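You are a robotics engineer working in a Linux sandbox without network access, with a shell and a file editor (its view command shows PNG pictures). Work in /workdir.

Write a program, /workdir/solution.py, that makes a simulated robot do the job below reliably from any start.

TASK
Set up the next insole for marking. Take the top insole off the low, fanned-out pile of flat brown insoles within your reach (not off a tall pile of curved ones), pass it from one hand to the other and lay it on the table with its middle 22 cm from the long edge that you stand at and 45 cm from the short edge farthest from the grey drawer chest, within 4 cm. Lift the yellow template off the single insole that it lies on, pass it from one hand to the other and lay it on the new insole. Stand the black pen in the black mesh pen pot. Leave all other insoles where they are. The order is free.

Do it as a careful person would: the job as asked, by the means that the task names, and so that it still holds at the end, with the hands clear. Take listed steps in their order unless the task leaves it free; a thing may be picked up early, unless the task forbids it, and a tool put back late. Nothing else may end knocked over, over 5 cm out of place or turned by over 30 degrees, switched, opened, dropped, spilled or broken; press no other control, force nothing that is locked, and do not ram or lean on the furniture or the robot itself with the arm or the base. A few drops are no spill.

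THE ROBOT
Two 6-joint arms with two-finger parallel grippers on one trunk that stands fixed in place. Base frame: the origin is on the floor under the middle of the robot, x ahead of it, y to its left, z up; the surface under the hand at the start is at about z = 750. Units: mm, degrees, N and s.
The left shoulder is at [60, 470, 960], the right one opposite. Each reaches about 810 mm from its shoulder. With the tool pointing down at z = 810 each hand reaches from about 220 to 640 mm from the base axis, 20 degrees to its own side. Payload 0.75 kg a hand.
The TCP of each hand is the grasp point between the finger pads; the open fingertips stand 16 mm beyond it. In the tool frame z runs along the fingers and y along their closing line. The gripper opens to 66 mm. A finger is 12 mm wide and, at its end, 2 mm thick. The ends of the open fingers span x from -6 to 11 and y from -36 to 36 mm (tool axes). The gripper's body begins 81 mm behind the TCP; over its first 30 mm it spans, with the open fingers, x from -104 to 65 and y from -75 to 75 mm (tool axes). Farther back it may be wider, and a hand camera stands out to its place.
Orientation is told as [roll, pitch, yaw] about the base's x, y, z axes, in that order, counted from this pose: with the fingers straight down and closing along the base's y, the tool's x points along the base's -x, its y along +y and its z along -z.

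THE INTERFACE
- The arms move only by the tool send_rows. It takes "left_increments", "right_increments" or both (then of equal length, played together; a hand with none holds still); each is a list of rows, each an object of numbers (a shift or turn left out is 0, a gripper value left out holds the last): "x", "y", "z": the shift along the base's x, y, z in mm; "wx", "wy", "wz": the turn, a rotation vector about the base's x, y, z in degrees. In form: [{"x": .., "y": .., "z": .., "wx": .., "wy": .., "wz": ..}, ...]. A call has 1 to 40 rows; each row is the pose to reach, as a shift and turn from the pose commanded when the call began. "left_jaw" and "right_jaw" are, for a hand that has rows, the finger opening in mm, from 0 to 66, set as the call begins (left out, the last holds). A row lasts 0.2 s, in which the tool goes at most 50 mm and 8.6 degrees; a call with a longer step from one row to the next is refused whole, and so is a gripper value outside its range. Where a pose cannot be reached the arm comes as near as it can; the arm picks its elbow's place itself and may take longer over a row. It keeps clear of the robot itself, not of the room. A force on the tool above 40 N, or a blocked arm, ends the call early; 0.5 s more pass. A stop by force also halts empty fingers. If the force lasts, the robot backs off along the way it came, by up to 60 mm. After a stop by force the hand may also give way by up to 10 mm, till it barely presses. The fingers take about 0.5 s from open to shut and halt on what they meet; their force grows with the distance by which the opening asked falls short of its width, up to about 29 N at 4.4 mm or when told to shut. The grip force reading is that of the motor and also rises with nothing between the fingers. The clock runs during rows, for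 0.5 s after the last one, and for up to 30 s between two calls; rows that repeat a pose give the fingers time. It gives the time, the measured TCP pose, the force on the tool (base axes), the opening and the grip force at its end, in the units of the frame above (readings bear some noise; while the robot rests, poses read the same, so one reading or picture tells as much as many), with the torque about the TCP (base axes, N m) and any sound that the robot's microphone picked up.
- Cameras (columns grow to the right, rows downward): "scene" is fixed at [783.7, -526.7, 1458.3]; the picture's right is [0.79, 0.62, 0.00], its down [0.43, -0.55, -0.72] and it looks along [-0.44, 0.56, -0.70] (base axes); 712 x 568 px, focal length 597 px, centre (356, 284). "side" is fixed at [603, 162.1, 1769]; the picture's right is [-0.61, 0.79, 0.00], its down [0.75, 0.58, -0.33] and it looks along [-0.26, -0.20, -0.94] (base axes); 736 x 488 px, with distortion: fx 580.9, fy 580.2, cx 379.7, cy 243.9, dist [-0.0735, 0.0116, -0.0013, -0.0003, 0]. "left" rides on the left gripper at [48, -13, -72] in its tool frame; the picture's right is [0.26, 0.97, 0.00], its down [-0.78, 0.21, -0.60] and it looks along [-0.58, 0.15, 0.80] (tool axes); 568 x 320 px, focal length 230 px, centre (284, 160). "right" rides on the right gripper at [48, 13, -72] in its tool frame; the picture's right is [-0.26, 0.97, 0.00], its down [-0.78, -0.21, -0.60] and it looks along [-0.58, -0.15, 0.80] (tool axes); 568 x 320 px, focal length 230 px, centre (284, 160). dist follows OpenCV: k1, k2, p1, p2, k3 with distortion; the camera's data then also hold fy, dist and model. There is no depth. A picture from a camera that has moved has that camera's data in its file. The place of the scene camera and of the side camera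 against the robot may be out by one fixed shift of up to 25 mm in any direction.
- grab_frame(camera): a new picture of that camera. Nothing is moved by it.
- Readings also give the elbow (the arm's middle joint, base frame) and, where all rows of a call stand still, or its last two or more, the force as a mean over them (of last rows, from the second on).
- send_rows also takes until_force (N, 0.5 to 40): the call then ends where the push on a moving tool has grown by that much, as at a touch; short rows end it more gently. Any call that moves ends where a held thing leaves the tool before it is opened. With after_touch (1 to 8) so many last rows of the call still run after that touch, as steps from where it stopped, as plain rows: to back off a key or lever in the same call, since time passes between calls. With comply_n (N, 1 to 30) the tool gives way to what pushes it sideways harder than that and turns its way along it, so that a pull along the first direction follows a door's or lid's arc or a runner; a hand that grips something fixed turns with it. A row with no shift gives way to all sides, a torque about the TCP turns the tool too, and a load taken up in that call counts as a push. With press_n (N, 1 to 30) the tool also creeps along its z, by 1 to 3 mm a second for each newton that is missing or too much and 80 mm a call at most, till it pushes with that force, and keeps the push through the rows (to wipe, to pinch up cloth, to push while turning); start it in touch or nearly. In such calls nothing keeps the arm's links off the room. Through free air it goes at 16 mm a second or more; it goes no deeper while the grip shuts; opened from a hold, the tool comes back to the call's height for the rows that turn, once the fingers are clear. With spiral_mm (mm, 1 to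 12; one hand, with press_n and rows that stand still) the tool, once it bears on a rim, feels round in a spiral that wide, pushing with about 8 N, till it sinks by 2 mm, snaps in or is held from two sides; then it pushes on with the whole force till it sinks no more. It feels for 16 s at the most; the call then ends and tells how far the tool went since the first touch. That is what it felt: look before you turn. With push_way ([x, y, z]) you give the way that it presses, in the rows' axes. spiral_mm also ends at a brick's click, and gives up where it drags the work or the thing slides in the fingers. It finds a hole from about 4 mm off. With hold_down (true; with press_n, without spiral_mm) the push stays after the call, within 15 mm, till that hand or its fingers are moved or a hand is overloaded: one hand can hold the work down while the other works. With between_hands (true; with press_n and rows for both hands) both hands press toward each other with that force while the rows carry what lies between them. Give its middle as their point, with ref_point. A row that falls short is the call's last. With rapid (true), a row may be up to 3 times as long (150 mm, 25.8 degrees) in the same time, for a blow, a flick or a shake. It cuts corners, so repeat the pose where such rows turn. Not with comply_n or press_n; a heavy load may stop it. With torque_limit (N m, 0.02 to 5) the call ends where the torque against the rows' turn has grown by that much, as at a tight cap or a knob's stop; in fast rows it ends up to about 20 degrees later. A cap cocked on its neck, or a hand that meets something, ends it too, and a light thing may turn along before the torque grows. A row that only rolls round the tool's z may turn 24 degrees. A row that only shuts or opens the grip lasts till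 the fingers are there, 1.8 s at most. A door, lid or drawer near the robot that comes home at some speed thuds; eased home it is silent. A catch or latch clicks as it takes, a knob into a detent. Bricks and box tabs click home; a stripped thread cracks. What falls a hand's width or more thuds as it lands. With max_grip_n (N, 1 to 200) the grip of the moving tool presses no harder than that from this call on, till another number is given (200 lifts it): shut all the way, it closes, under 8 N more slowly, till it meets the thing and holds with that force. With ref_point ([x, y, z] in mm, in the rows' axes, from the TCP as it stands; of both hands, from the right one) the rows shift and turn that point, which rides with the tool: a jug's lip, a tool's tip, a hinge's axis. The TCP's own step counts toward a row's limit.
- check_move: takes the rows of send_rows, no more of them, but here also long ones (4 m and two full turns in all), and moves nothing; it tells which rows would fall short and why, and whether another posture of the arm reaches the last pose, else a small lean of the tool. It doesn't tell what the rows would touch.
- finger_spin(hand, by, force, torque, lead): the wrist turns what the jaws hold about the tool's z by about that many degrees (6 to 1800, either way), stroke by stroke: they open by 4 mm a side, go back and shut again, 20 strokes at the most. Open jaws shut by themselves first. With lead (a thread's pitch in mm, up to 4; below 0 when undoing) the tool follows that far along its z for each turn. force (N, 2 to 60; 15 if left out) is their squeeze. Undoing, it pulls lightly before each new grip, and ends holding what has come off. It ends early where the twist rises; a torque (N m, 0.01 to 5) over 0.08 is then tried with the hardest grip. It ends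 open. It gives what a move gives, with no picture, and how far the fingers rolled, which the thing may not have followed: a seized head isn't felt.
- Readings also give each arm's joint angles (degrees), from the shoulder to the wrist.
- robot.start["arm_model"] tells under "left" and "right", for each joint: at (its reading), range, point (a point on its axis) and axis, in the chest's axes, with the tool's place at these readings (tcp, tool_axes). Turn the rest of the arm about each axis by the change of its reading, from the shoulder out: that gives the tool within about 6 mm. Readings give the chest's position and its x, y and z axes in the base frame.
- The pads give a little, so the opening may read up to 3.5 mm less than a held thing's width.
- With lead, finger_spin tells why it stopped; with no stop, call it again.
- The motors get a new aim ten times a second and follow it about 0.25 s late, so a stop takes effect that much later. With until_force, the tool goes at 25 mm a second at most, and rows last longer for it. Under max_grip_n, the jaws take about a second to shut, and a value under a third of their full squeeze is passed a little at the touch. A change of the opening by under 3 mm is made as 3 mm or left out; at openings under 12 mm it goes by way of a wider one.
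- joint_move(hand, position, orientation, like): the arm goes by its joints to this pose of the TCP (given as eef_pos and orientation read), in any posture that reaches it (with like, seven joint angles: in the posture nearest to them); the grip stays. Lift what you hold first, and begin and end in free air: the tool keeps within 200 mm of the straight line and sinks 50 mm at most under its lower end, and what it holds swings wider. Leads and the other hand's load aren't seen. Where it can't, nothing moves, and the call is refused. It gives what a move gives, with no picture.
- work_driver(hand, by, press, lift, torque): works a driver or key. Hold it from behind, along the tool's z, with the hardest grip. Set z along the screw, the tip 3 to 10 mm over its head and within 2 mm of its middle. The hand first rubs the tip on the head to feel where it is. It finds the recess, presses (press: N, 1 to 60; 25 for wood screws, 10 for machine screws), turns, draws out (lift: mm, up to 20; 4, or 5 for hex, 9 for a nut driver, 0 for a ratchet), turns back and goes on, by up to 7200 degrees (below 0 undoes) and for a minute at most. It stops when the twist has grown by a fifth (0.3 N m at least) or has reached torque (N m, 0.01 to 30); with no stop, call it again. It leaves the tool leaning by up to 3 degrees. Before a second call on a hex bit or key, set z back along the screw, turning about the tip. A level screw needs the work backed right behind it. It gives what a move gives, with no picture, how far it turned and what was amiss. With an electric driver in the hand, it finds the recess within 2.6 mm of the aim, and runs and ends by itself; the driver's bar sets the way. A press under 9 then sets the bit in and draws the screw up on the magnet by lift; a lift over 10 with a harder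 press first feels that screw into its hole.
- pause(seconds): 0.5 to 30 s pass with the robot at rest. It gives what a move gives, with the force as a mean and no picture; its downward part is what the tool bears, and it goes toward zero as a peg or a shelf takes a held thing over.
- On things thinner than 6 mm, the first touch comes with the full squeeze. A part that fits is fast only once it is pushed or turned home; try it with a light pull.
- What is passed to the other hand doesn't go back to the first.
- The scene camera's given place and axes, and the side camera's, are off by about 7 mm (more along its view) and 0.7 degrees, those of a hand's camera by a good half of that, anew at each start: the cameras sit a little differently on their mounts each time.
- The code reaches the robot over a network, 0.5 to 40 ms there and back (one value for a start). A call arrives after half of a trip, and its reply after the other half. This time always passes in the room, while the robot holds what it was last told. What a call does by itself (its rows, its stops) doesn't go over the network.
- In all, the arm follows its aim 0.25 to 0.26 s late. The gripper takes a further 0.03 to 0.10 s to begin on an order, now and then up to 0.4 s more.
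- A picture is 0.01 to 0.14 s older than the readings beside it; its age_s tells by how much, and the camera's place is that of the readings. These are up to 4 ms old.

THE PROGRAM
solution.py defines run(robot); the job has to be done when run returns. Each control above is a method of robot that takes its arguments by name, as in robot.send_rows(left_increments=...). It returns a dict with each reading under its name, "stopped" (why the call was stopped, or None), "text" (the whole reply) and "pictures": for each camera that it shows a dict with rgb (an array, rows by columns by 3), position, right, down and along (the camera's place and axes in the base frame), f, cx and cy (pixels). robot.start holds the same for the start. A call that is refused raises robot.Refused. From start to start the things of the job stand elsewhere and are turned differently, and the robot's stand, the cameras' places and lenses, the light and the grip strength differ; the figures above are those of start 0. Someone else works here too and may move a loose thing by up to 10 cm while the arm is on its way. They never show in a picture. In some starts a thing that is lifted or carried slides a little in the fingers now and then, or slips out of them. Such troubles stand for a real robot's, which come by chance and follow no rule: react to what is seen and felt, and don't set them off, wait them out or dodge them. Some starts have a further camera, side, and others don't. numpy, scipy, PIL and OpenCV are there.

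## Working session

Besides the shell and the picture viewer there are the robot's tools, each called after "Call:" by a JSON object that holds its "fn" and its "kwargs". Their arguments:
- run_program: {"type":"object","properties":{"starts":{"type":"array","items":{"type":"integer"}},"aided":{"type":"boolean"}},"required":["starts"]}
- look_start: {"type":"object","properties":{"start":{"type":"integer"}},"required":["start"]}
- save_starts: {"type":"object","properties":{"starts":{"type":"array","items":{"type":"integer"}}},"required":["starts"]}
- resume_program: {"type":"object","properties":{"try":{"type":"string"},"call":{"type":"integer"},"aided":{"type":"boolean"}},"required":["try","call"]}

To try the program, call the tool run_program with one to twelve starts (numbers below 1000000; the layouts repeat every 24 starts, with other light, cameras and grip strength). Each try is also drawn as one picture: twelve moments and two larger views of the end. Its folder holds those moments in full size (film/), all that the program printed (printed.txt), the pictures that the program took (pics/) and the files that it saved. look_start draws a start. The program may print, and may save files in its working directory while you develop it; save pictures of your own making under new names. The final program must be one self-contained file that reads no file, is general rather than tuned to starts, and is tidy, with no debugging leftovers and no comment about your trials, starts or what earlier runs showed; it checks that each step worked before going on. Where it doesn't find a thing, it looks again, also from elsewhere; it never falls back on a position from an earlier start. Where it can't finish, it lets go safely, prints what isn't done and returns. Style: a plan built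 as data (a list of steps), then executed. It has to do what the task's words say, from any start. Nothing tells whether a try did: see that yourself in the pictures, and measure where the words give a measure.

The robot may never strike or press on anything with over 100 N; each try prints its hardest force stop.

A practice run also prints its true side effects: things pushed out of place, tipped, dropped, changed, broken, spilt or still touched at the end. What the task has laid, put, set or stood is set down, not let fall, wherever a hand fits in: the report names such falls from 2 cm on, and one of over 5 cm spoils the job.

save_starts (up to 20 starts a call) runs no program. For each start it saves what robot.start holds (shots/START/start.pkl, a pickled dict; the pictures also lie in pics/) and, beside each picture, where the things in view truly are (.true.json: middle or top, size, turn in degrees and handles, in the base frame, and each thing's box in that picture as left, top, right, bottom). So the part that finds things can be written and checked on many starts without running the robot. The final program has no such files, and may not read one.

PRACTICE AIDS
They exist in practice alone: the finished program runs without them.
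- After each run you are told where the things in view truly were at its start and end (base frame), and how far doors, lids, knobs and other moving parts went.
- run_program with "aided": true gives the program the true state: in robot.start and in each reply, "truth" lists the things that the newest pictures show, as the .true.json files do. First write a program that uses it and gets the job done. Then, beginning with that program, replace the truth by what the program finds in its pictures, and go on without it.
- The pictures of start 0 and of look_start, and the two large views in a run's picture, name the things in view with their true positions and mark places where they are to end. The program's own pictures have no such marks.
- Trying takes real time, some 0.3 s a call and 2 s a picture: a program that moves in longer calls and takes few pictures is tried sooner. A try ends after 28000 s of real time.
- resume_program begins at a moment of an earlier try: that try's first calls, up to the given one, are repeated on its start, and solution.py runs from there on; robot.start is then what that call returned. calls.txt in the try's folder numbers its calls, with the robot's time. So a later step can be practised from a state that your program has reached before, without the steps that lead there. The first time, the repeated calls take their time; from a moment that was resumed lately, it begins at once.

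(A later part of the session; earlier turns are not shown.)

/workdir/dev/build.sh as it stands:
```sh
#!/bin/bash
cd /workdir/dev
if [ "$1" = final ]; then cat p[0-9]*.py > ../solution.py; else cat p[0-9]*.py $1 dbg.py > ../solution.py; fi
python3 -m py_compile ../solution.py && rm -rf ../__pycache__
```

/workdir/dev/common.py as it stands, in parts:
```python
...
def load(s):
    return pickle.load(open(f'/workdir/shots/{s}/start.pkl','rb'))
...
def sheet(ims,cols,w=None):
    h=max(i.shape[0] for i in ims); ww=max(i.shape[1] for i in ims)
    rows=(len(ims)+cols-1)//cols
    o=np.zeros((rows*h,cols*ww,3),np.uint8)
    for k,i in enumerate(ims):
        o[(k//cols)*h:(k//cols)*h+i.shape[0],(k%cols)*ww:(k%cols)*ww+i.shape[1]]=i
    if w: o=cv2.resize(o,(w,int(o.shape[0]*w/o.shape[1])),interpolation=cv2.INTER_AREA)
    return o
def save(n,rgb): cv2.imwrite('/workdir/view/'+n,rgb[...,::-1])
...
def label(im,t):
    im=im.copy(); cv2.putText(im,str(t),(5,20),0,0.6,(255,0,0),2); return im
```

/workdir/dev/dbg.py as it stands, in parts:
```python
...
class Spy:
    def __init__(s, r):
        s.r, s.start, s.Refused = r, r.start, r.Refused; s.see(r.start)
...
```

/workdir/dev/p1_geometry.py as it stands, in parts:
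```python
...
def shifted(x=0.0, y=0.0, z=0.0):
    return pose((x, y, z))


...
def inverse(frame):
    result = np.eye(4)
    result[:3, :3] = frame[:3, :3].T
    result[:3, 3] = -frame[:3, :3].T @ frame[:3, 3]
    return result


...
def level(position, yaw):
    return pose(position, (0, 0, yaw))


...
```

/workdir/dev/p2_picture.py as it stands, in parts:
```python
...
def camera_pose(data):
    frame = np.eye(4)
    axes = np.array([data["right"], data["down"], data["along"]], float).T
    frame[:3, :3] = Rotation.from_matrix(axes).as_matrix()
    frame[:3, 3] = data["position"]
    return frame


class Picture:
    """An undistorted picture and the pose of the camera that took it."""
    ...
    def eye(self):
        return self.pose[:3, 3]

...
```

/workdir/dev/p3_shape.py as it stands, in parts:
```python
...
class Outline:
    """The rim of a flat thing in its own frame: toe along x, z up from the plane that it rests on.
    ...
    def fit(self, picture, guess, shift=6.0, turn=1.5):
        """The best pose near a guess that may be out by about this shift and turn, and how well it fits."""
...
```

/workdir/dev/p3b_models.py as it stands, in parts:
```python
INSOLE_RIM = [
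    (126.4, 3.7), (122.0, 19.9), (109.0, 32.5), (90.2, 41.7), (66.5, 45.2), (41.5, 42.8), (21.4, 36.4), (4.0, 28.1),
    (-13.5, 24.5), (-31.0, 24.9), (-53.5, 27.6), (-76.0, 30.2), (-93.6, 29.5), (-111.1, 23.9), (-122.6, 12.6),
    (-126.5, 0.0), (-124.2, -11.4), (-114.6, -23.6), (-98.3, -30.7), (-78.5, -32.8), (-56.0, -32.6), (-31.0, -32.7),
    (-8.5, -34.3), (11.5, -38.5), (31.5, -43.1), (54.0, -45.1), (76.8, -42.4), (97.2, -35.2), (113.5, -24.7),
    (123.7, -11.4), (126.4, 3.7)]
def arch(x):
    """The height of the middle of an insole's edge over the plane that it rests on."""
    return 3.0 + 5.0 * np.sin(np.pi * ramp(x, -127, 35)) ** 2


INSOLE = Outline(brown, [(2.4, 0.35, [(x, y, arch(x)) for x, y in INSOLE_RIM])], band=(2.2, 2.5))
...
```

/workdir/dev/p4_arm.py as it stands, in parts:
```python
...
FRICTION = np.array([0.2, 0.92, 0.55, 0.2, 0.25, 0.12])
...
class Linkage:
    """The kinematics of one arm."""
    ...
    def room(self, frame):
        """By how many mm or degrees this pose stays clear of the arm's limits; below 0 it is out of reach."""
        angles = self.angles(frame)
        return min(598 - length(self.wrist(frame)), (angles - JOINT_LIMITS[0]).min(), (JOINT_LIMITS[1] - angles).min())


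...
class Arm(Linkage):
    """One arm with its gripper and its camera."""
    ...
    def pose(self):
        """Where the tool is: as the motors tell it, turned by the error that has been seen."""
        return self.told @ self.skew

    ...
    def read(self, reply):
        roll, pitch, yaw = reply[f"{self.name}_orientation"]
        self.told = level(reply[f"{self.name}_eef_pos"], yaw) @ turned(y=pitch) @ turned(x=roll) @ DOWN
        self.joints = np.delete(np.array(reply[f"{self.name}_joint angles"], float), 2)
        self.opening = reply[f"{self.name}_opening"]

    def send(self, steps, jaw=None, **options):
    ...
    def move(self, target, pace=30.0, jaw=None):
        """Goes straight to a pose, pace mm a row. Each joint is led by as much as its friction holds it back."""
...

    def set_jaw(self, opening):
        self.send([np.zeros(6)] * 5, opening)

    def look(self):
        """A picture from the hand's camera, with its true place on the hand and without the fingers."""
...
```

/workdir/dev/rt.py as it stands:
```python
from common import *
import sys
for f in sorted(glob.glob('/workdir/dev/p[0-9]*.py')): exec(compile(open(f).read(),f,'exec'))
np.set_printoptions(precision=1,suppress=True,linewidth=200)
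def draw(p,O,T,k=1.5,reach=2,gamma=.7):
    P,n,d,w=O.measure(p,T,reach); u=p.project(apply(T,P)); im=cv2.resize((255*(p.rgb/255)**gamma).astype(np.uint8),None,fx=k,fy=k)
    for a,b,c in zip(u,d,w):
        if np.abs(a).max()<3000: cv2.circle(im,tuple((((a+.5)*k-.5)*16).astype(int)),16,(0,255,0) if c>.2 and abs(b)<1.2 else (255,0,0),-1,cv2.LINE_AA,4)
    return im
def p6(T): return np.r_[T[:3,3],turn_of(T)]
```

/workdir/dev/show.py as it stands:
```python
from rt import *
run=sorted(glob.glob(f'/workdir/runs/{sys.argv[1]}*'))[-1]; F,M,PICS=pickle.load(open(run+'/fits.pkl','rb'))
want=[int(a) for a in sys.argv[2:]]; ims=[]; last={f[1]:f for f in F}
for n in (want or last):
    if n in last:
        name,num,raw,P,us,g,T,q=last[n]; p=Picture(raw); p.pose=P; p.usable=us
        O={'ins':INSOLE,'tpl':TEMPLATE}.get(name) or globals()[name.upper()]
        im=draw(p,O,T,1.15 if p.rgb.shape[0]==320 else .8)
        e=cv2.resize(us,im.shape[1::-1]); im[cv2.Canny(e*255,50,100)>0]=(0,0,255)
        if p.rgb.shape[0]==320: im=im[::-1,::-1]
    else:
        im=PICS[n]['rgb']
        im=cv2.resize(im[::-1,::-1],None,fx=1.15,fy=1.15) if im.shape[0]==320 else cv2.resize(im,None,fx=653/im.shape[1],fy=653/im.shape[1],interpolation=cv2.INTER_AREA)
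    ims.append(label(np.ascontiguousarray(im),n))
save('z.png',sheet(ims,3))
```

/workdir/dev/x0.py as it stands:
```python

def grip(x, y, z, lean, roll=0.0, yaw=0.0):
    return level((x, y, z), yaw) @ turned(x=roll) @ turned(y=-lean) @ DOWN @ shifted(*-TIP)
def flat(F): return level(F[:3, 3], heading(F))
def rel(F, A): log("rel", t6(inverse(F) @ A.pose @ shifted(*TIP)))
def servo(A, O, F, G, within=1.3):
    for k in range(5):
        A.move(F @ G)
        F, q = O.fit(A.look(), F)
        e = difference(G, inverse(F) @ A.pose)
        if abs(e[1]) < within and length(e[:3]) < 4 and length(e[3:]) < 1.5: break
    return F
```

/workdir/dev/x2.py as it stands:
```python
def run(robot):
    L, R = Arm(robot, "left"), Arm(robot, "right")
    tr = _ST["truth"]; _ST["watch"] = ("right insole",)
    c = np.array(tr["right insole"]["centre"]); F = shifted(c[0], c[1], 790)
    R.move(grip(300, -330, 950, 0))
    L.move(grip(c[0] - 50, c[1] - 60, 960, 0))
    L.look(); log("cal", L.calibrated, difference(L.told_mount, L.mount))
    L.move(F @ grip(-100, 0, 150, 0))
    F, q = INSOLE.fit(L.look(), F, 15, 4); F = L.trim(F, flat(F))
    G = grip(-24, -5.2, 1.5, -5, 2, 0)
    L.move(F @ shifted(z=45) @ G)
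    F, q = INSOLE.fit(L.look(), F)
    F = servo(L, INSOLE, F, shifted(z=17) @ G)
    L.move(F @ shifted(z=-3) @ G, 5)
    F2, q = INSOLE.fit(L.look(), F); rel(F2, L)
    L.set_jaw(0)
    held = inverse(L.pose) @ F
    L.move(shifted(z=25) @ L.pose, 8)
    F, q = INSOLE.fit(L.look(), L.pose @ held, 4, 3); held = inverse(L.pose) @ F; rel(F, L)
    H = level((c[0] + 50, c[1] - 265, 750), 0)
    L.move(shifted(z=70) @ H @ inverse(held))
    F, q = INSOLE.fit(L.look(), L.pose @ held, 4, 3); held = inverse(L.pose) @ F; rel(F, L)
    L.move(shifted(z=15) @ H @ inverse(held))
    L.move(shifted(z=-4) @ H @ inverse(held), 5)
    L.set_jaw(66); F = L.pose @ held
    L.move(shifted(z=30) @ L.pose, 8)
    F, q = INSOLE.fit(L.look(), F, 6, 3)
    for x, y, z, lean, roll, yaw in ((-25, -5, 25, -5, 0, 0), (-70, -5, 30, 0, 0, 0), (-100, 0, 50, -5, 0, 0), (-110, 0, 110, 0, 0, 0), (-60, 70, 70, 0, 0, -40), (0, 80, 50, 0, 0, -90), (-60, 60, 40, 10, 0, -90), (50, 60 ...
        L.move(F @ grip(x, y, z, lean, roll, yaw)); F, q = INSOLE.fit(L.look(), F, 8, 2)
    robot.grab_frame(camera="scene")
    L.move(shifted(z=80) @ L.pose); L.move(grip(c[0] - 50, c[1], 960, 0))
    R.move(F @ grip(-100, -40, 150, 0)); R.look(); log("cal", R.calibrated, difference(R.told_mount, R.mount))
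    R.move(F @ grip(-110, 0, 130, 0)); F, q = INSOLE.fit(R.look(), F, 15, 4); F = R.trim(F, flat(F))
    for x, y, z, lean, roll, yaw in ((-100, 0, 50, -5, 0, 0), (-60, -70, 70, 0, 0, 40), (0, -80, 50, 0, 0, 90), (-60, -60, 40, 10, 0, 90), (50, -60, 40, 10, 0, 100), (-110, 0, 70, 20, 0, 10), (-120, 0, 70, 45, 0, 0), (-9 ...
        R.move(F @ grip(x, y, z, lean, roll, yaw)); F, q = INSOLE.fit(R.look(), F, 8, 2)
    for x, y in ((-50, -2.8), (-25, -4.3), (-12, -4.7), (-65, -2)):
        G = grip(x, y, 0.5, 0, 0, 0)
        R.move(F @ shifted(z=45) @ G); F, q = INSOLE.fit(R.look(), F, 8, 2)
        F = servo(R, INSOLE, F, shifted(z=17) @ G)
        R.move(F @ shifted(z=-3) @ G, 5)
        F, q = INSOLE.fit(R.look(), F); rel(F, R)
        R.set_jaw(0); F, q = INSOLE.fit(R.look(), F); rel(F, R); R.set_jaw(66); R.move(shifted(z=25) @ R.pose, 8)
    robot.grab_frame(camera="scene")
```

```bash
cd /workdir/dev; python3 - <<'E'
s=open('x2.py').read()
s=s.replace("G = grip(-24, -5.2, 1.5, -5, 2, 0)","G = grip(-50, -2.7, 1.5, -5, 2, 0)").replace("F = servo(L, INSOLE, F, shifted(z=17) @ G)","F = servo(L, INSOLE, F, shifted(z=14) @ G, 0.8)")
s=s.replace("    held = inverse(L.pose) @ F\n    L.move(shifted(z=25)","    if L.opening < 40: return\n    held = inverse(L.pose) @ F2\n    L.move(shifted(z=25)")
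s=s.replace("H = level((c[0] + 50, c[1] - 265, 750), 0)","H = level((c[0] + 30, c[1] - 255, 750), 0)")
s=s.replace("for x, y in ((-50, -2.8), (-25, -4.3), (-12, -4.7), (-65, -2)):","for x, y in ((-48, -2.8), (-42, -3), (-55, -2.3), (-100, -0.7), (-107, -0.5)):").replace("F = servo(R, INSOLE, F, shifted(z=17) @ G)","F = servo(R, INSOLE, F, shifted(z=14) @ G, 0.8)")
s=s.replace("        L.move(F @ grip(x, y, z, lean, roll, yaw)); F, q","        if L.room(F @ grip(x, y, z, lean, roll, yaw)) < 10: continue\n        L.move(F @ grip(x, y, z, lean, roll, yaw)); F, q")
s=s.replace("        R.move(F @ grip(x, y, z, lean, roll, yaw)); F, q","        if R.room(F @ grip(x, y, z, lean, roll, yaw)) < 10: continue\n        R.move(F @ grip(x, y, z, lean, roll, yaw)); F, q")
open('x2.py','w').write(s)
E
./build.sh "x0.py x2.py"
```

```text
(no output)
```

Call:
{"fn": "run_program", "kwargs": {"starts": [2,13], "aided": true}}

```text
start 2: the program ran to its end; ended at 15 s after 12 calls; force stops 0; side effects: blank is still touched; insole held is still touched; picture: runs/010_start2/film.png
truly, at the start (base frame, mm): right insole middle [410.0, 261.0, 796.0], turned 0.0 degrees; table marking spot top [500.0, -20.0, 750.0], turned -90.0 degrees; left marking template middle [315.0, 125.0, 759.0], turned -5.0 degrees; pen middle [324.0, -92.0, 755.0], turned -63.0 degrees; pen pot middle [554.0, -214.0, 799.0], turned -69.0 degrees; left insole middle [351.0, 147.0, 755.0], turned -3.0 degrees; left insole middle [410.0, 264.0, 790.0], turned 0.0 degrees; left insole middle [410.0, 269.0, 784.0], turned 0.0 degrees; left insole middle [410.0, 276.0, 778.0], turned 0.0 degrees; left insole middle [410.0, 283.0, 773.0], turned 0.0 degrees; left insole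 middle [410.0, 290.0, 767.0], turned 0.0 degrees; left insole middle [410.0, 297.0, 761.0], turned 0.0 degrees; left insole middle [410.0, 304.0, 756.0], turned 0.0 degrees
truly, at the end (base frame, mm): right insole middle [410.0, 264.0, 791.0], turned 0.0 degrees; table marking spot top [500.0, -20.0, 750.0], turned -90.0 degrees; left marking template middle [315.0, 125.0, 759.0], turned -5.0 degrees; pen middle [324.0, -92.0, 755.0], turned -63.0 degrees; pen pot middle [554.0, -214.0, 799.0], turned -69.0 degrees; left insole middle [410.0, 261.0, 784.0], turned 0.0 degrees; left insole middle [410.0, 266.0, 780.0], turned 0.0 degrees; left insole middle [410.0, 274.0, 777.0], turned 0.0 degrees; left insole middle [410.0, 281.0, 773.0], turned 0.0 degrees; left insole middle [410.0, 289.0, 768.0], turned 0.0 degrees; left insole middle [410.0, 297.0, 762.0], turned 0.0 degrees; left insole middle [410.0, 304.0, 757.0], turned 0.0 degrees; left insole middle [351.0, 147.0, 755.0], turned -3.0 degrees; wedge insole middle [669.0, 30.0, 759.0], turned -97.0 degrees; wedge insole middle [672.0, 29.0, 774.0], turned -98.0 degrees; wedge insole middle [675.0, 26.0, 767.0], turned -95.0 degrees
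calls 12 pics 5 t 15.0

start 13: the program ran to its end; ended at 16 s after 14 calls; force stops 0; side effects: blank is still touched; insole held is still touched; picture: runs/010_start13/film.png
truly, at the start (base frame, mm): right insole middle [410.0, 261.0, 796.0], turned 0.0 degrees; table marking spot top [500.0, -20.0, 750.0], turned -90.0 degrees; left marking template middle [315.0, 125.0, 759.0], turned -5.0 degrees; pen middle [324.0, -92.0, 755.0], turned -63.0 degrees; pen pot middle [490.0, -174.0, 799.0], turned -145.0 degrees; left insole middle [351.0, 147.0, 755.0], turned -3.0 degrees; left insole middle [410.0, 264.0, 790.0], turned 0.0 degrees; left insole middle [410.0, 269.0, 784.0], turned 0.0 degrees; left insole middle [410.0, 276.0, 778.0], turned 0.0 degrees; left insole middle [410.0, 283.0, 773.0], turned 0.0 degrees; left insole middle [410.0, 290.0, 767.0], turned 0.0 degrees; left insole middle [410.0, 297.0, 761.0], turned 0.0 degrees; left insole middle [410.0, 304.0, 756.0], turned 0.0 degrees; wedge insole middle [687.0, 12.0, 812.0], turned -102.0 degrees; wedge insole middle [700.0, 9.0, 835.0], turned -103.0 degrees; wedge insole middle [694.0, 14.0, 820.0], turned -101.0 degrees
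truly, at the end (base frame, mm): right insole middle [409.0, 262.0, 794.0], turned 0.0 degrees; table marking spot top [500.0, -20.0, 750.0], turned -90.0 degrees; left marking template middle [315.0, 125.0, 759.0], turned -5.0 degrees; pen middle [324.0, -92.0, 755.0], turned -63.0 degrees; pen pot middle [490.0, -174.0, 799.0], turned -145.0 degrees; left insole middle [410.0, 261.0, 787.0], turned 0.0 degrees; left insole middle [410.0, 266.0, 783.0], turned 0.0 degrees; left insole middle [410.0, 274.0, 778.0], turned 0.0 degrees; left insole middle [410.0, 282.0, 773.0], turned 0.0 degrees; left insole middle [410.0, 289.0, 768.0], turned 0.0 degrees; left insole middle [410.0, 297.0, 763.0], turned 0.0 degrees; left insole middle [410.0, 304.0, 757.0], turned 0.0 degrees; left insole middle [351.0, 147.0, 755.0], turned -3.0 degrees; wedge insole middle [669.0, 30.0, 759.0], turned -97.0 degrees; wedge insole middle [672.0, 29.0, 774.0], turned -98.0 degrees; wedge insole middle [676.0, 18.0, 790.0], turned -100.0 degrees
calls 14 pics 6 t 16.2
```

```bash
cd /workdir; for r in runs/010*; do grep -E "rel|truth|!!|jaw|cal" $r/log.txt | cut -c1-120; done
```

```text
[3 t=4]   truth r(410,261,796 y0 t0)
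[3 t=4] cal True [-0.3  3.6  2.6  0.   0.  -0. ]
[13 t=14]   truth r(410,261,795 y0 t0)
[13 t=14] rel [-48.2  -2.9   2.3   0.3   5.2  -0. ]
[14 t=16] l jaw 0 -> 39.2 28.9 moved [-0.6  1.3 -0.8  0.5 -0.  -0. ]
[3 t=5]   truth r(410,261,796 y0 t0)
[3 t=5] cal True [ 0.3 -1.8  4.6  0.  -0.  -0. ]
[11 t=13]   truth r(410,260,791 y0 t0)
[11 t=13] rel [-54.5  -0.8   2.2   0.9   5.7  -0.3]
[12 t=15] l jaw 0 -> 39.7 28.4 moved [ 0.3  2.3 -0.9 -0.  -0.1  0. ]
```

```bash
cd /workdir; ls runs | tail -5; ls runs/010_start13 runs/010_start13/film; tail -n 6 runs/010_start13/log.txt | cut -c1-170; tail -n 6 runs/010_start2/log.txt | cut -c1-170
```

```text
007_start2
008_start1
009_start1
010_start13
010_start2
runs/010_start13:
calls.txt
film
film.png
fits.pkl
log.txt
pics
printed.txt
solution.py

runs/010_start13/film:
00_0s.png
01_0s.png
02_6s.png
03_6s.png
04_6s.png
05_6s.png
06_12s.png
07_12s.png
08_12s.png
09_12s.png
10_16s.png
11_16s.png
[11 t=12]   fit ins pic 11 [409.4 260.  791.6  -0.9  -0.5   1.9] d [-0.4  0.   0.2  0.1  0.1 -0. ] q=0.86
[12 t=14] l move 19 -> [365.3 255.5 805.3   1.    4.6   2. ] err [ 0.9 -0.2  2.9 -0.3 -0.2  0.1] F [2.0, -0.9, 9.0] op 65.9
[13 t=14]   truth r(410,261,795 y0 t0)
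[13 t=14]   fit ins pic 13 [408.8 260.1 790.6   0.5  -0.8   2. ] d [-0.6  0.2 -0.9  1.4 -0.3  0.1] q=0.86
[13 t=14] rel [-48.2  -2.9   2.3   0.3   5.2  -0. ]
[14 t=16] l jaw 0 -> 39.2 28.9 moved [-0.6  1.3 -0.8  0.5 -0.  -0. ]
[9 t=11]   fit ins pic 9 [407.5 266.2 796.1  -0.8  -1.1   6. ] d [ 0.3  1.7  0.1  0.  -0.3  0.4] q=0.88
[10 t=13] l move 17 -> [363.7 258.5 809.3   1.    4.    6.1] err [-4.8  1.9 -0.7  0.1  0.5  0. ] F [-0.9, 0.5, 12.2] op 66.0
[11 t=13]   truth r(410,260,791 y0 t0)
[11 t=13]   fit ins pic 11 [407.5 266.8 792.1   0.5  -1.3   6.4] d [ 0.   0.6 -4.   1.2 -0.1  0.4] q=0.77
[11 t=13] rel [-54.5  -0.8   2.2   0.9   5.7  -0.3]
[12 t=15] l jaw 0 -> 39.7 28.4 moved [ 0.3  2.3 -0.9 -0.  -0.1  0. ]
```

View /workdir/runs/010_start2/film.png

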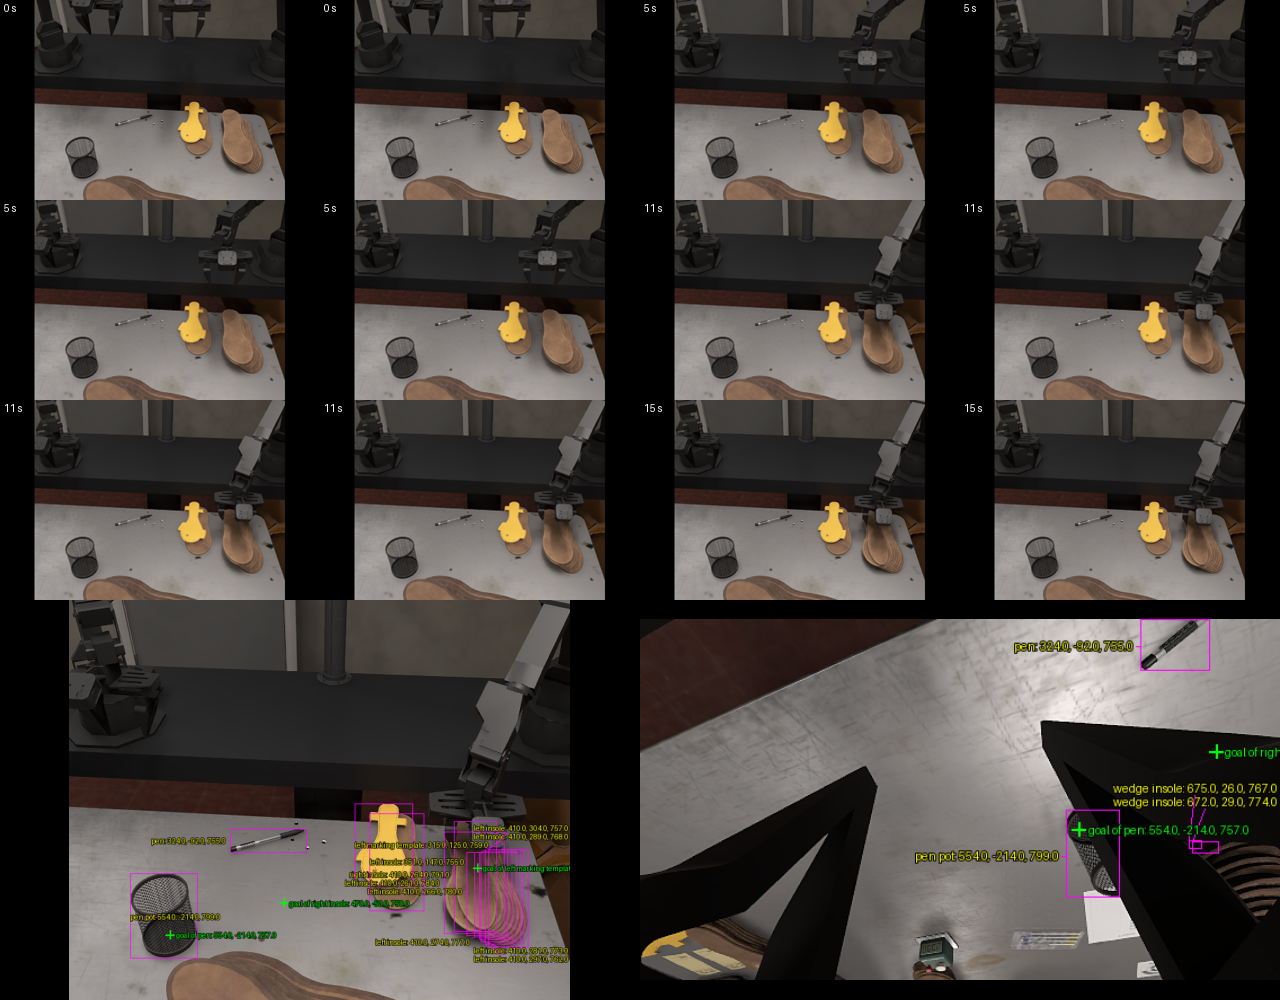

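```bash
cd /workdir/dev; cat ../runs/010_start13/calls.txt | cut -c1-120 | tail -5; cat > x5.py <<'E'

def run(robot):
    L = Arm.__new__(Arm); Linkage.__init__(L, "left"); L.robot, L.name, L.skew = robot, "left", np.eye(4); L.read(robot.start); L.aim = L.joints + FRICTION * (0, 1, 0, 0, 0, 0)
    _ST["watch"] = ("right insole", "left insole"); _ST["zmin"] = 772
    robot.grab_frame(camera="left")
    for dz in (10, 25):
        L.move(shifted(z=dz) @ L.pose, 6); robot.grab_frame(camera="left")
    robot.grab_frame(camera="scene")
    for j in (45, 52, 56, 59):
        L.set_jaw(j); robot.grab_frame(camera="left")
E
./build.sh "x0.py x5.py"
```

```text
10 11.8 s send_rows
11 11.9 s grab_frame
12 14.0 s send_rows
13 14.1 s grab_frame
14 16.2 s send_rows
```

Call:
{"fn": "resume_program", "kwargs": {"try": "010_start13", "call": 14, "aided": true}}

```text
start 13: the program ran to its end; ended at 26 s after 14 calls; force stops 0; side effects: right insole was let fall 3 cm into its place; picture: runs/011_start13/film.png
truly, at the start (base frame, mm): right insole middle [410.0, 261.0, 796.0], turned 0.0 degrees; table marking spot top [500.0, -20.0, 750.0], turned -90.0 degrees; left marking template middle [315.0, 125.0, 759.0], turned -5.0 degrees; pen middle [324.0, -92.0, 755.0], turned -63.0 degrees; pen pot middle [490.0, -174.0, 799.0], turned -145.0 degrees; left insole middle [351.0, 147.0, 755.0], turned -3.0 degrees; left insole middle [410.0, 264.0, 790.0], turned 0.0 degrees; left insole middle [410.0, 269.0, 784.0], turned 0.0 degrees; left insole middle [410.0, 276.0, 778.0], turned 0.0 degrees; left insole middle [410.0, 283.0, 773.0], turned 0.0 degrees; left insole middle [410.0, 290.0, 767.0], turned 0.0 degrees; left insole middle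 [410.0, 297.0, 761.0], turned 0.0 degrees; left insole middle [410.0, 304.0, 756.0], turned 0.0 degrees; wedge insole middle [687.0, 12.0, 812.0], turned -102.0 degrees; wedge insole middle [700.0, 9.0, 835.0], turned -103.0 degrees; wedge insole middle [694.0, 14.0, 820.0], turned -101.0 degrees
truly, at the end (base frame, mm): right insole middle [408.0, 260.0, 796.0], turned 0.0 degrees; table marking spot top [500.0, -20.0, 750.0], turned -90.0 degrees; left marking template middle [315.0, 125.0, 759.0], turned -5.0 degrees; pen middle [324.0, -92.0, 755.0], turned -63.0 degrees; pen pot middle [490.0, -174.0, 799.0], turned -145.0 degrees; left insole middle [410.0, 262.0, 790.0], turned 0.0 degrees; left insole middle [410.0, 268.0, 784.0], turned 0.0 degrees; left insole middle [410.0, 275.0, 778.0], turned 0.0 degrees; left insole middle [410.0, 283.0, 773.0], turned 0.0 degrees; left insole middle [410.0, 290.0, 767.0], turned 0.0 degrees; left insole middle [410.0, 297.0, 761.0], turned 0.0 degrees; left insole middle [410.0, 304.0, 756.0], turned 0.0 degrees; left insole middle [351.0, 147.0, 755.0], turned -3.0 degrees; wedge insole middle [672.0, 29.0, 774.0], turned -98.0 degrees; wedge insole middle [669.0, 30.0, 759.0], turned -97.0 degrees; wedge insole middle [675.0, 26.0, 767.0], turned -95.0 degrees
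calls 14 pics 8 t 26.4
```

```bash
cd /workdir; r=$(ls -d runs/* | tail -1); echo $r; cut -c1-190 $r/log.txt; cd dev; python3 show.py $(basename $r) 1 3 5 8 10 12
```

```text
runs/011_start13
[1 t=16]   truth r(409,262,794 y0 t2) l(410,261,787 y0 t3) l(410,266,783 y0 t3) l(410,274,778 y0 t3) l(410,282,773 y0 t3)
[2 t=18] l move 10 -> [366.1 256.8 816.9   1.5   4.8   2. ] err [-1.5  0.  -4.2  0.3  0.4 -0. ] F [-0.1, 0.9, -9.9] op 38.9
[3 t=18]   truth r(407,262,799 y0 t2) l(410,262,790 y0 t0) l(410,268,784 y0 t0) l(410,275,779 y0 t0) l(410,283,773 y0 t0)
[4 t=20] l move 25 -> [364.6 256.8 837.7   1.8   5.2   2. ] err [-0.2 -1.  -0.3 -0.1  0.1  0. ] F [0.1, 1.4, -11.0] op 38.9
[5 t=20]   truth r(407,261,824 y0 t2) l(410,262,790 y0 t0) l(410,268,784 y0 t0) l(410,275,779 y0 t0) l(410,283,773 y0 t0)
[7 t=22] l jaw 45 -> 45.0 0.2 moved [ 0.4 -0.8  2.  -0.2 -0.3  0.1]
[8 t=22]   truth r(408,260,796 y0 t0) l(410,262,790 y0 t0) l(410,268,784 y0 t0) l(410,275,778 y0 t0) l(410,283,773 y0 t0)
[9 t=23] l jaw 52 -> 51.8 0.0 moved [ 0.3 -0.3  0.5  0.2 -0.2  0.1]
[11 t=25] l jaw 56 -> 56.2 0.1 moved [ 0.1 -0.3  0.9  0.   0.  -0.1]
[13 t=26] l jaw 59 -> 59.0 0.1 moved [ 0.1 -0.1  0.5  0.   0.   0. ]
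```

View /workdir/view/z.png

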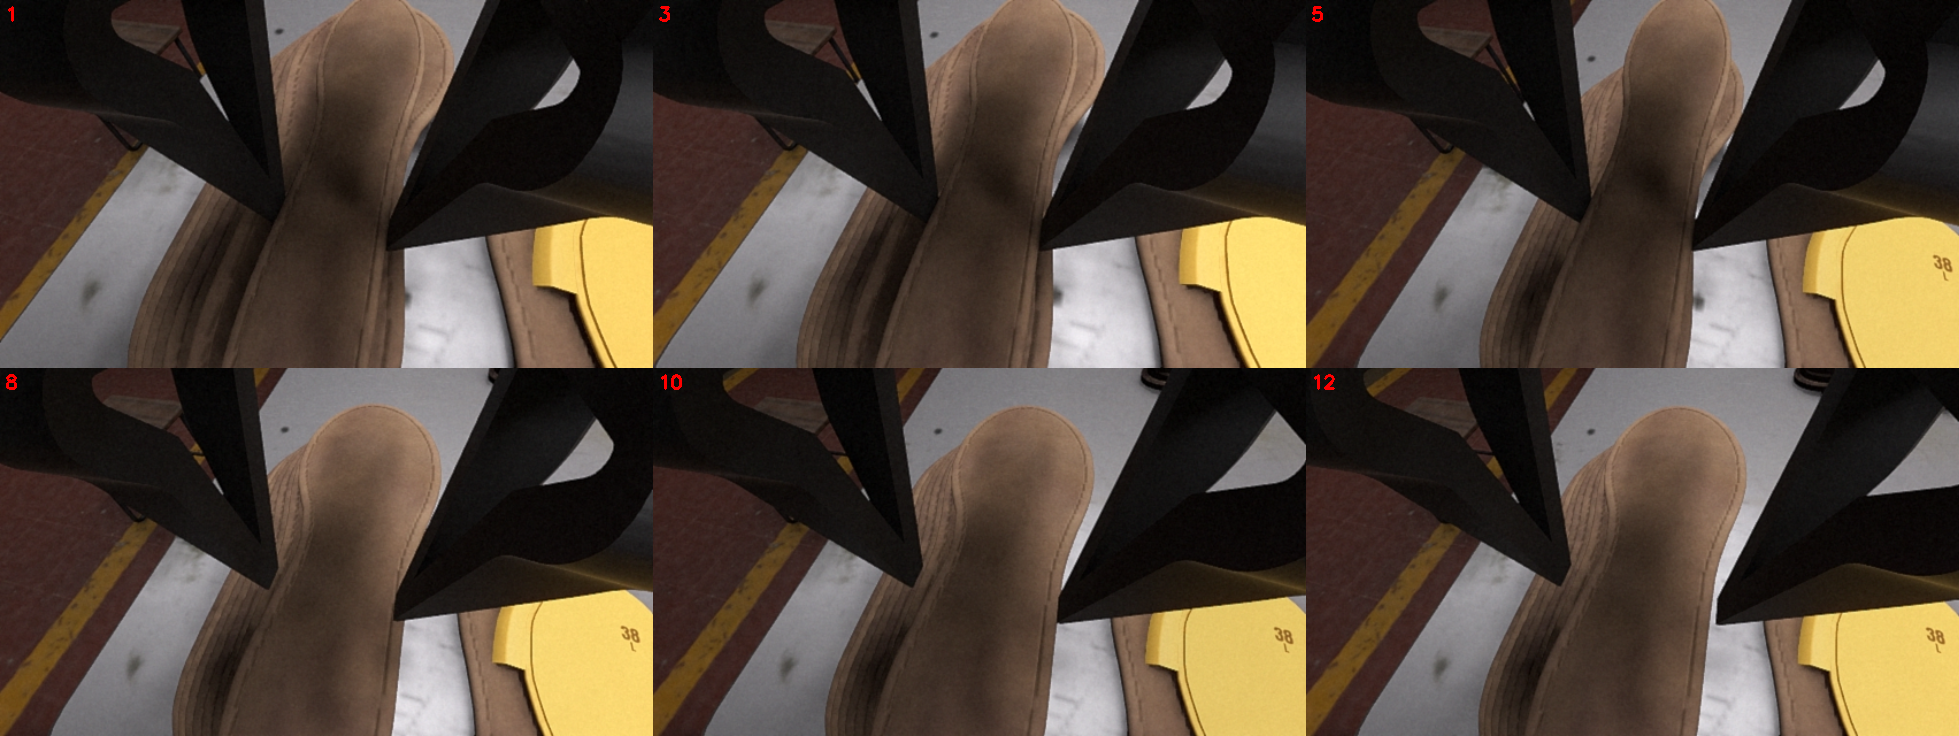

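```bash
cd /workdir/dev; cat > t5.py <<'E'
from rt import *
F,M,P0=pickle.load(open('/workdir/runs/010_start13/fits.pkl','rb')); _,_,P=pickle.load(open('/workdir/runs/011_start13/fits.pkl','rb'))
name,num,raw,Pc,us,g,T0,q=F[-1]; fix=inverse(camera_pose(raw))@Pc; rel=inverse(Pc)@T0
ims=[]
for n in (3,5):
  for kx in (1,1.05):
    for ky in (.6,.63,.66,.69):
        O=Outline(brown,[(2.0,.35,[(a*kx,b*ky,arch(a)) for a,b in INSOLE_RIM])],(2.2*ky,2.5))
        p=Picture(P[n]); p.pose=p.pose@fix; g=p.pose@rel; T,q=O.fit(p,g,5,3)
        print(n,kx,ky,p6(inverse(g)@T),round(q,2))
        if kx==1 and ky>.62: ims.append(label(np.ascontiguousarray(draw(p,O,T,1.8)[::-1,::-1][:,230:830]),ky))
save('z.png',sheet(ims,3))
E
python3 t5.py
```

```text
3 1 0.6 [-1.9 -1.5  2.5  0.3  0.5  0.8] 0.69
3 1 0.63 [ 0.8 -0.9 -0.5 -0.4  0.1  0.9] 0.74
3 1 0.66 [ 1.5 -0.5 -3.8  0.  -0.9  0.6] 0.62
3 1 0.69 [ 1.  -1.5 -3.8  1.  -0.3  0.8] 0.48
3 1.05 0.6 [-3.  -1.4  2.6  0.1  1.   0.7] 0.66
3 1.05 0.63 [-0.  -0.9 -0.7 -1.   0.4  0.8] 0.74
3 1.05 0.66 [ 2.9 -0.3 -4.2 -1.2 -0.   1. ] 0.74
3 1.05 0.69 [ 4.3  0.1 -7.1 -2.  -0.8  0.9] 0.64
5 1 0.6 [-1.4 -1.3  1.3  3.9  0.8  0.7] 0.6
5 1 0.63 [-2.7 -0.6 -0.3  0.1 -0.   1.2] 0.56
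5 1 0.66 [ 0.8 -0.1 -4.1 -0.4 -0.3  1.1] 0.57
5 1 0.69 [-0.7  0.2 -6.8 -2.6 -0.8  1.2] 0.52
5 1.05 0.6 [-0.6 -1.   1.   2.5  1.7  1.1] 0.54
5 1.05 0.63 [ 2.3 -1.1 -1.7  0.5  0.4  0.6] 0.65
5 1.05 0.66 [-0.1 -0.1 -4.3 -0.7 -0.1  1.3] 0.57
5 1.05 0.69 [ 0.5  0.4 -7.2 -3.  -0.1  1.4] 0.53
```

View /workdir/view/z.png

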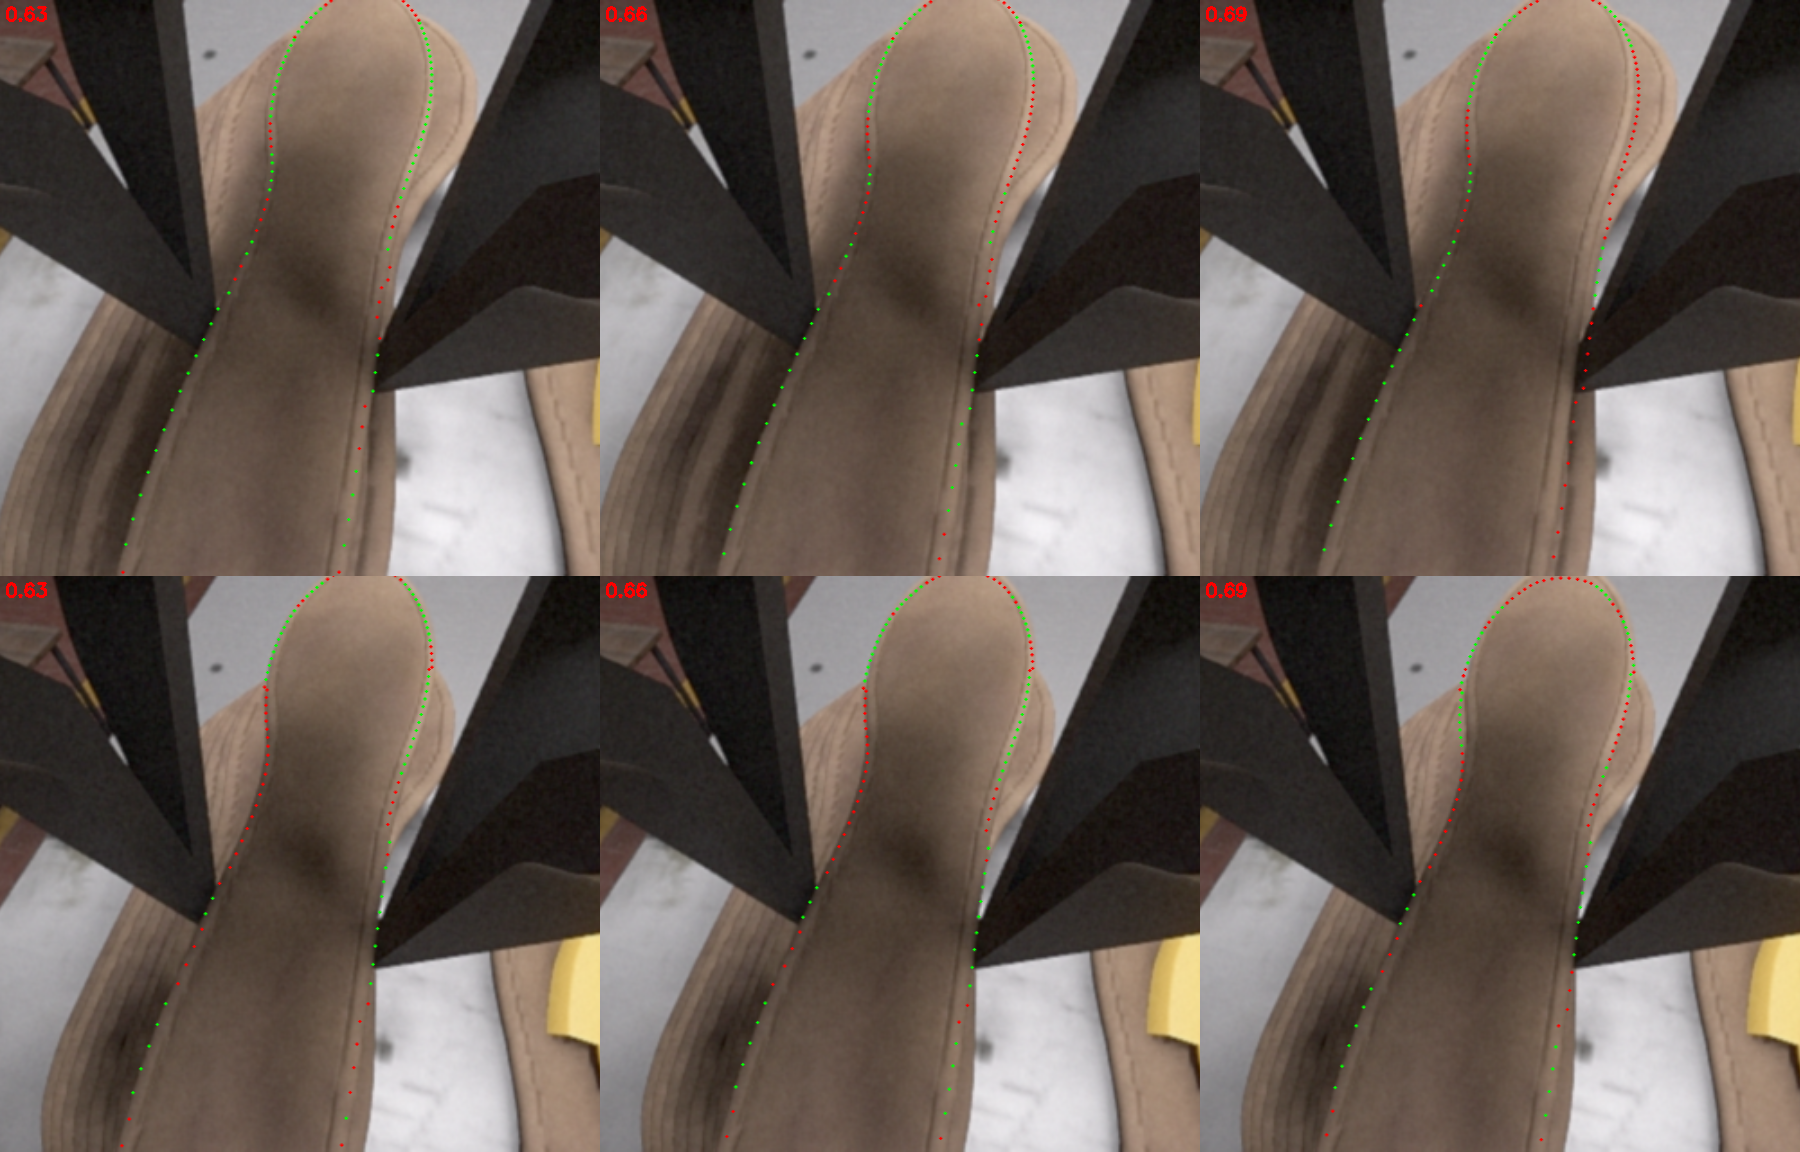

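```bash
cd /workdir/dev; python3 - <<'E'
s=open('p4_arm.py').read()
s=s.replace('''    def set_jaw(self, opening):
        self.send([np.zeros(6)] * 5, opening)
''','''    def set_jaw(self, opening, force=200):
        self.send([np.zeros(6)] * 8, opening, max_grip_n=force)
''')
open('p4_arm.py','w').write(s)
s=open('x2.py').read()
s=s.replace("L.opening < 40","L.opening < 30").replace("    F, q = INSOLE.fit(L.look(), L.pose @ held, 4, 3); held = inverse(L.pose) @ F; rel(F, L)\n","    L.look()\n")
s=s.replace("for x, y in ((-48, -2.8), (-42, -3), (-55, -2.3), (-100, -0.7), (-107, -0.5)):","for x, y, f in ((-50, -2.8, 4), (-50, -2.8, 8), (-50, -2.8, 14), (-50, -2.8, 20), (-107, -0.5, 200)):")
s=s.replace("R.set_jaw(0); F, q = INSOLE.fit(R.look(), F); rel(F, R); R.set_jaw(66); R.move(shifted(z=25) @ R.pose, 8)","R.set_jaw(0, f); R.set_jaw(0, f); R.look(); P = R.pose; R.move(shifted(z=25) @ P, 8); R.look(); robot.grab_frame(camera='scene'); R.move(shifted(z=-2) @ P, 8); R.set_jaw(66); R.move(shifted(z=25) @ R.pose, 8)")
open('x2.py','w').write(s)
E
./build.sh "x0.py x2.py"
```

```text
(no output)
```

Call:
{"fn": "run_program", "kwargs": {"starts": [2,22], "aided": true}}

```text
start 2: the program ran to its end; ended at 53 s after 40 calls; force stops 0; side effects: none; picture: runs/012_start2/film.png
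truly, at the start (base frame, mm): right insole middle [410.0, 261.0, 796.0], turned 0.0 degrees; table marking spot top [500.0, -20.0, 750.0], turned -90.0 degrees; left marking template middle [315.0, 125.0, 759.0], turned -5.0 degrees; pen middle [324.0, -92.0, 755.0], turned -63.0 degrees; pen pot middle [554.0, -214.0, 799.0], turned -69.0 degrees; left insole middle [351.0, 147.0, 755.0], turned -3.0 degrees; left insole middle [410.0, 264.0, 790.0], turned 0.0 degrees; left insole middle [410.0, 269.0, 784.0], turned 0.0 degrees; left insole middle [410.0, 276.0, 778.0], turned 0.0 degrees; left insole middle [410.0, 283.0, 773.0], turned 0.0 degrees; left insole middle [410.0, 290.0, 767.0], turned 0.0 degrees; left insole middle [410.0, 297.0, 761.0], turned 0.0 degrees; left insole middle [410.0, 304.0, 756.0], turned 0.0 degrees
truly, at the end (base frame, mm): right insole middle [442.0, -1.0, 756.0], turned -3.0 degrees; table marking spot top [500.0, -20.0, 750.0], turned -90.0 degrees; left marking template middle [315.0, 125.0, 759.0], turned -5.0 degrees; pen middle [324.0, -92.0, 755.0], turned -63.0 degrees; pen pot middle [554.0, -214.0, 799.0], turned -69.0 degrees; left insole middle [410.0, 265.0, 790.0], turned 0.0 degrees; left insole middle [410.0, 270.0, 784.0], turned 0.0 degrees; left insole middle [410.0, 276.0, 779.0], turned 0.0 degrees; left insole middle [410.0, 283.0, 773.0], turned 0.0 degrees; left insole middle [410.0, 290.0, 767.0], turned 0.0 degrees; left insole middle [410.0, 297.0, 761.0], turned 0.0 degrees; left insole middle [410.0, 304.0, 756.0], turned 0.0 degrees; left insole middle [351.0, 147.0, 755.0], turned -3.0 degrees; wedge insole middle [672.0, 29.0, 774.0], turned -98.0 degrees; wedge insole middle [676.0,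 18.0, 790.0], turned -100.0 degrees; wedge insole middle [683.0, 19.0, 797.0], turned -101.0 degrees
TROUBLE the right hand cannot reach that far
calls 40 pics 17 t 53.3

start 22: the program ran to its end; ended at 16 s after 12 calls; force stops 0; side effects: blank was pushed out of place; insole held is still touched; picture: runs/012_start22/film.png
truly, at the start (base frame, mm): right insole middle [410.0, 261.0, 796.0], turned 0.0 degrees; table marking spot top [500.0, -20.0, 750.0], turned -90.0 degrees; left marking template middle [315.0, 125.0, 759.0], turned -5.0 degrees; pen middle [324.0, -92.0, 755.0], turned -63.0 degrees; pen pot middle [538.0, -237.0, 799.0], turned -45.0 degrees; left insole middle [351.0, 147.0, 755.0], turned -3.0 degrees; left insole middle [410.0, 264.0, 790.0], turned 0.0 degrees; left insole middle [410.0, 269.0, 784.0], turned 0.0 degrees; left insole middle [410.0, 276.0, 778.0], turned 0.0 degrees; left insole middle [410.0, 283.0, 773.0], turned 0.0 degrees; left insole middle [410.0, 290.0, 767.0], turned 0.0 degrees; left insole middle [410.0, 297.0, 761.0], turned 0.0 degrees; left insole middle [410.0, 304.0, 756.0], turned 0.0 degrees
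truly, at the end (base frame, mm): right insole middle [411.0, 250.0, 789.0], turned -4.0 degrees; table marking spot top [500.0, -20.0, 750.0], turned -90.0 degrees; left marking template middle [315.0, 125.0, 759.0], turned -5.0 degrees; pen middle [324.0, -92.0, 755.0], turned -63.0 degrees; pen pot middle [538.0, -237.0, 799.0], turned -45.0 degrees; left insole middle [408.0, 247.0, 780.0], turned -3.0 degrees; left insole middle [409.0, 253.0, 779.0], turned -3.0 degrees; left insole middle [409.0, 262.0, 779.0], turned -3.0 degrees; left insole middle [410.0, 271.0, 779.0], turned -4.0 degrees; left insole middle [410.0, 280.0, 778.0], turned -4.0 degrees; left insole middle [411.0, 290.0, 778.0], turned -4.0 degrees; left insole middle [412.0, 306.0, 758.0], turned -2.0 degrees; left insole middle [351.0, 147.0, 755.0], turned -3.0 degrees; wedge insole middle [669.0, 30.0, 759.0], turned -97.0 degrees; wedge insole middle [672.0, 29.0, 774.0], turned -98.0 degrees; wedge insole middle [675.0, 26.0, 767.0], turned -95.0 degrees
calls 12 pics 5 t 15.5
```

```bash
cd /workdir; for r in runs/012*; do grep -E "rel|truth|!!|jaw|cal" $r/log.txt | cut -c1-70; done
```

```text
[3 t=5]   truth r(410,261,796 y0 t0)
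[3 t=5] cal True [ 0.3 -1.7  4.6  0.  -0.  -0. ]
[11 t=13]   truth r(410,261,792 y0 t0)
[11 t=13] rel [-52.9  -0.6   1.9   0.6   5.5   0. ]
[12 t=15] l jaw 0 -> 40.9 27.8 moved [ 0.9  0.1 -0.7 -0.4 -0.2 -0. ]
[14 t=17]   truth r(409,263,811 y-2 t0)
[16 t=20]   truth r(443,2,810 y-2 t1)
[19 t=26] l jaw 66 -> 65.7 0.1 moved [-0.5 -5.2 -2.5 -1.1 -0.4 -0.3]
[21 t=28]   truth r(443,-1,756 y-3 t0)
[23 t=29]   truth r(442,-1,756 y-3 t0)
[3 t=5]   truth r(410,261,796 y0 t0)
[3 t=5] cal True [ 0.3  1.7  2.8  0.  -0.  -0.1]
[11 t=13]   truth r(410,261,791 y0 t0)
[11 t=13] rel [-48.   -4.2   6.2   2.2   4.3   0.4]
[12 t=16] l jaw 0 -> 0.0 22.7 moved [ 0.9 -3.4 -1.  -0.3 -0.2 -0.6]
```

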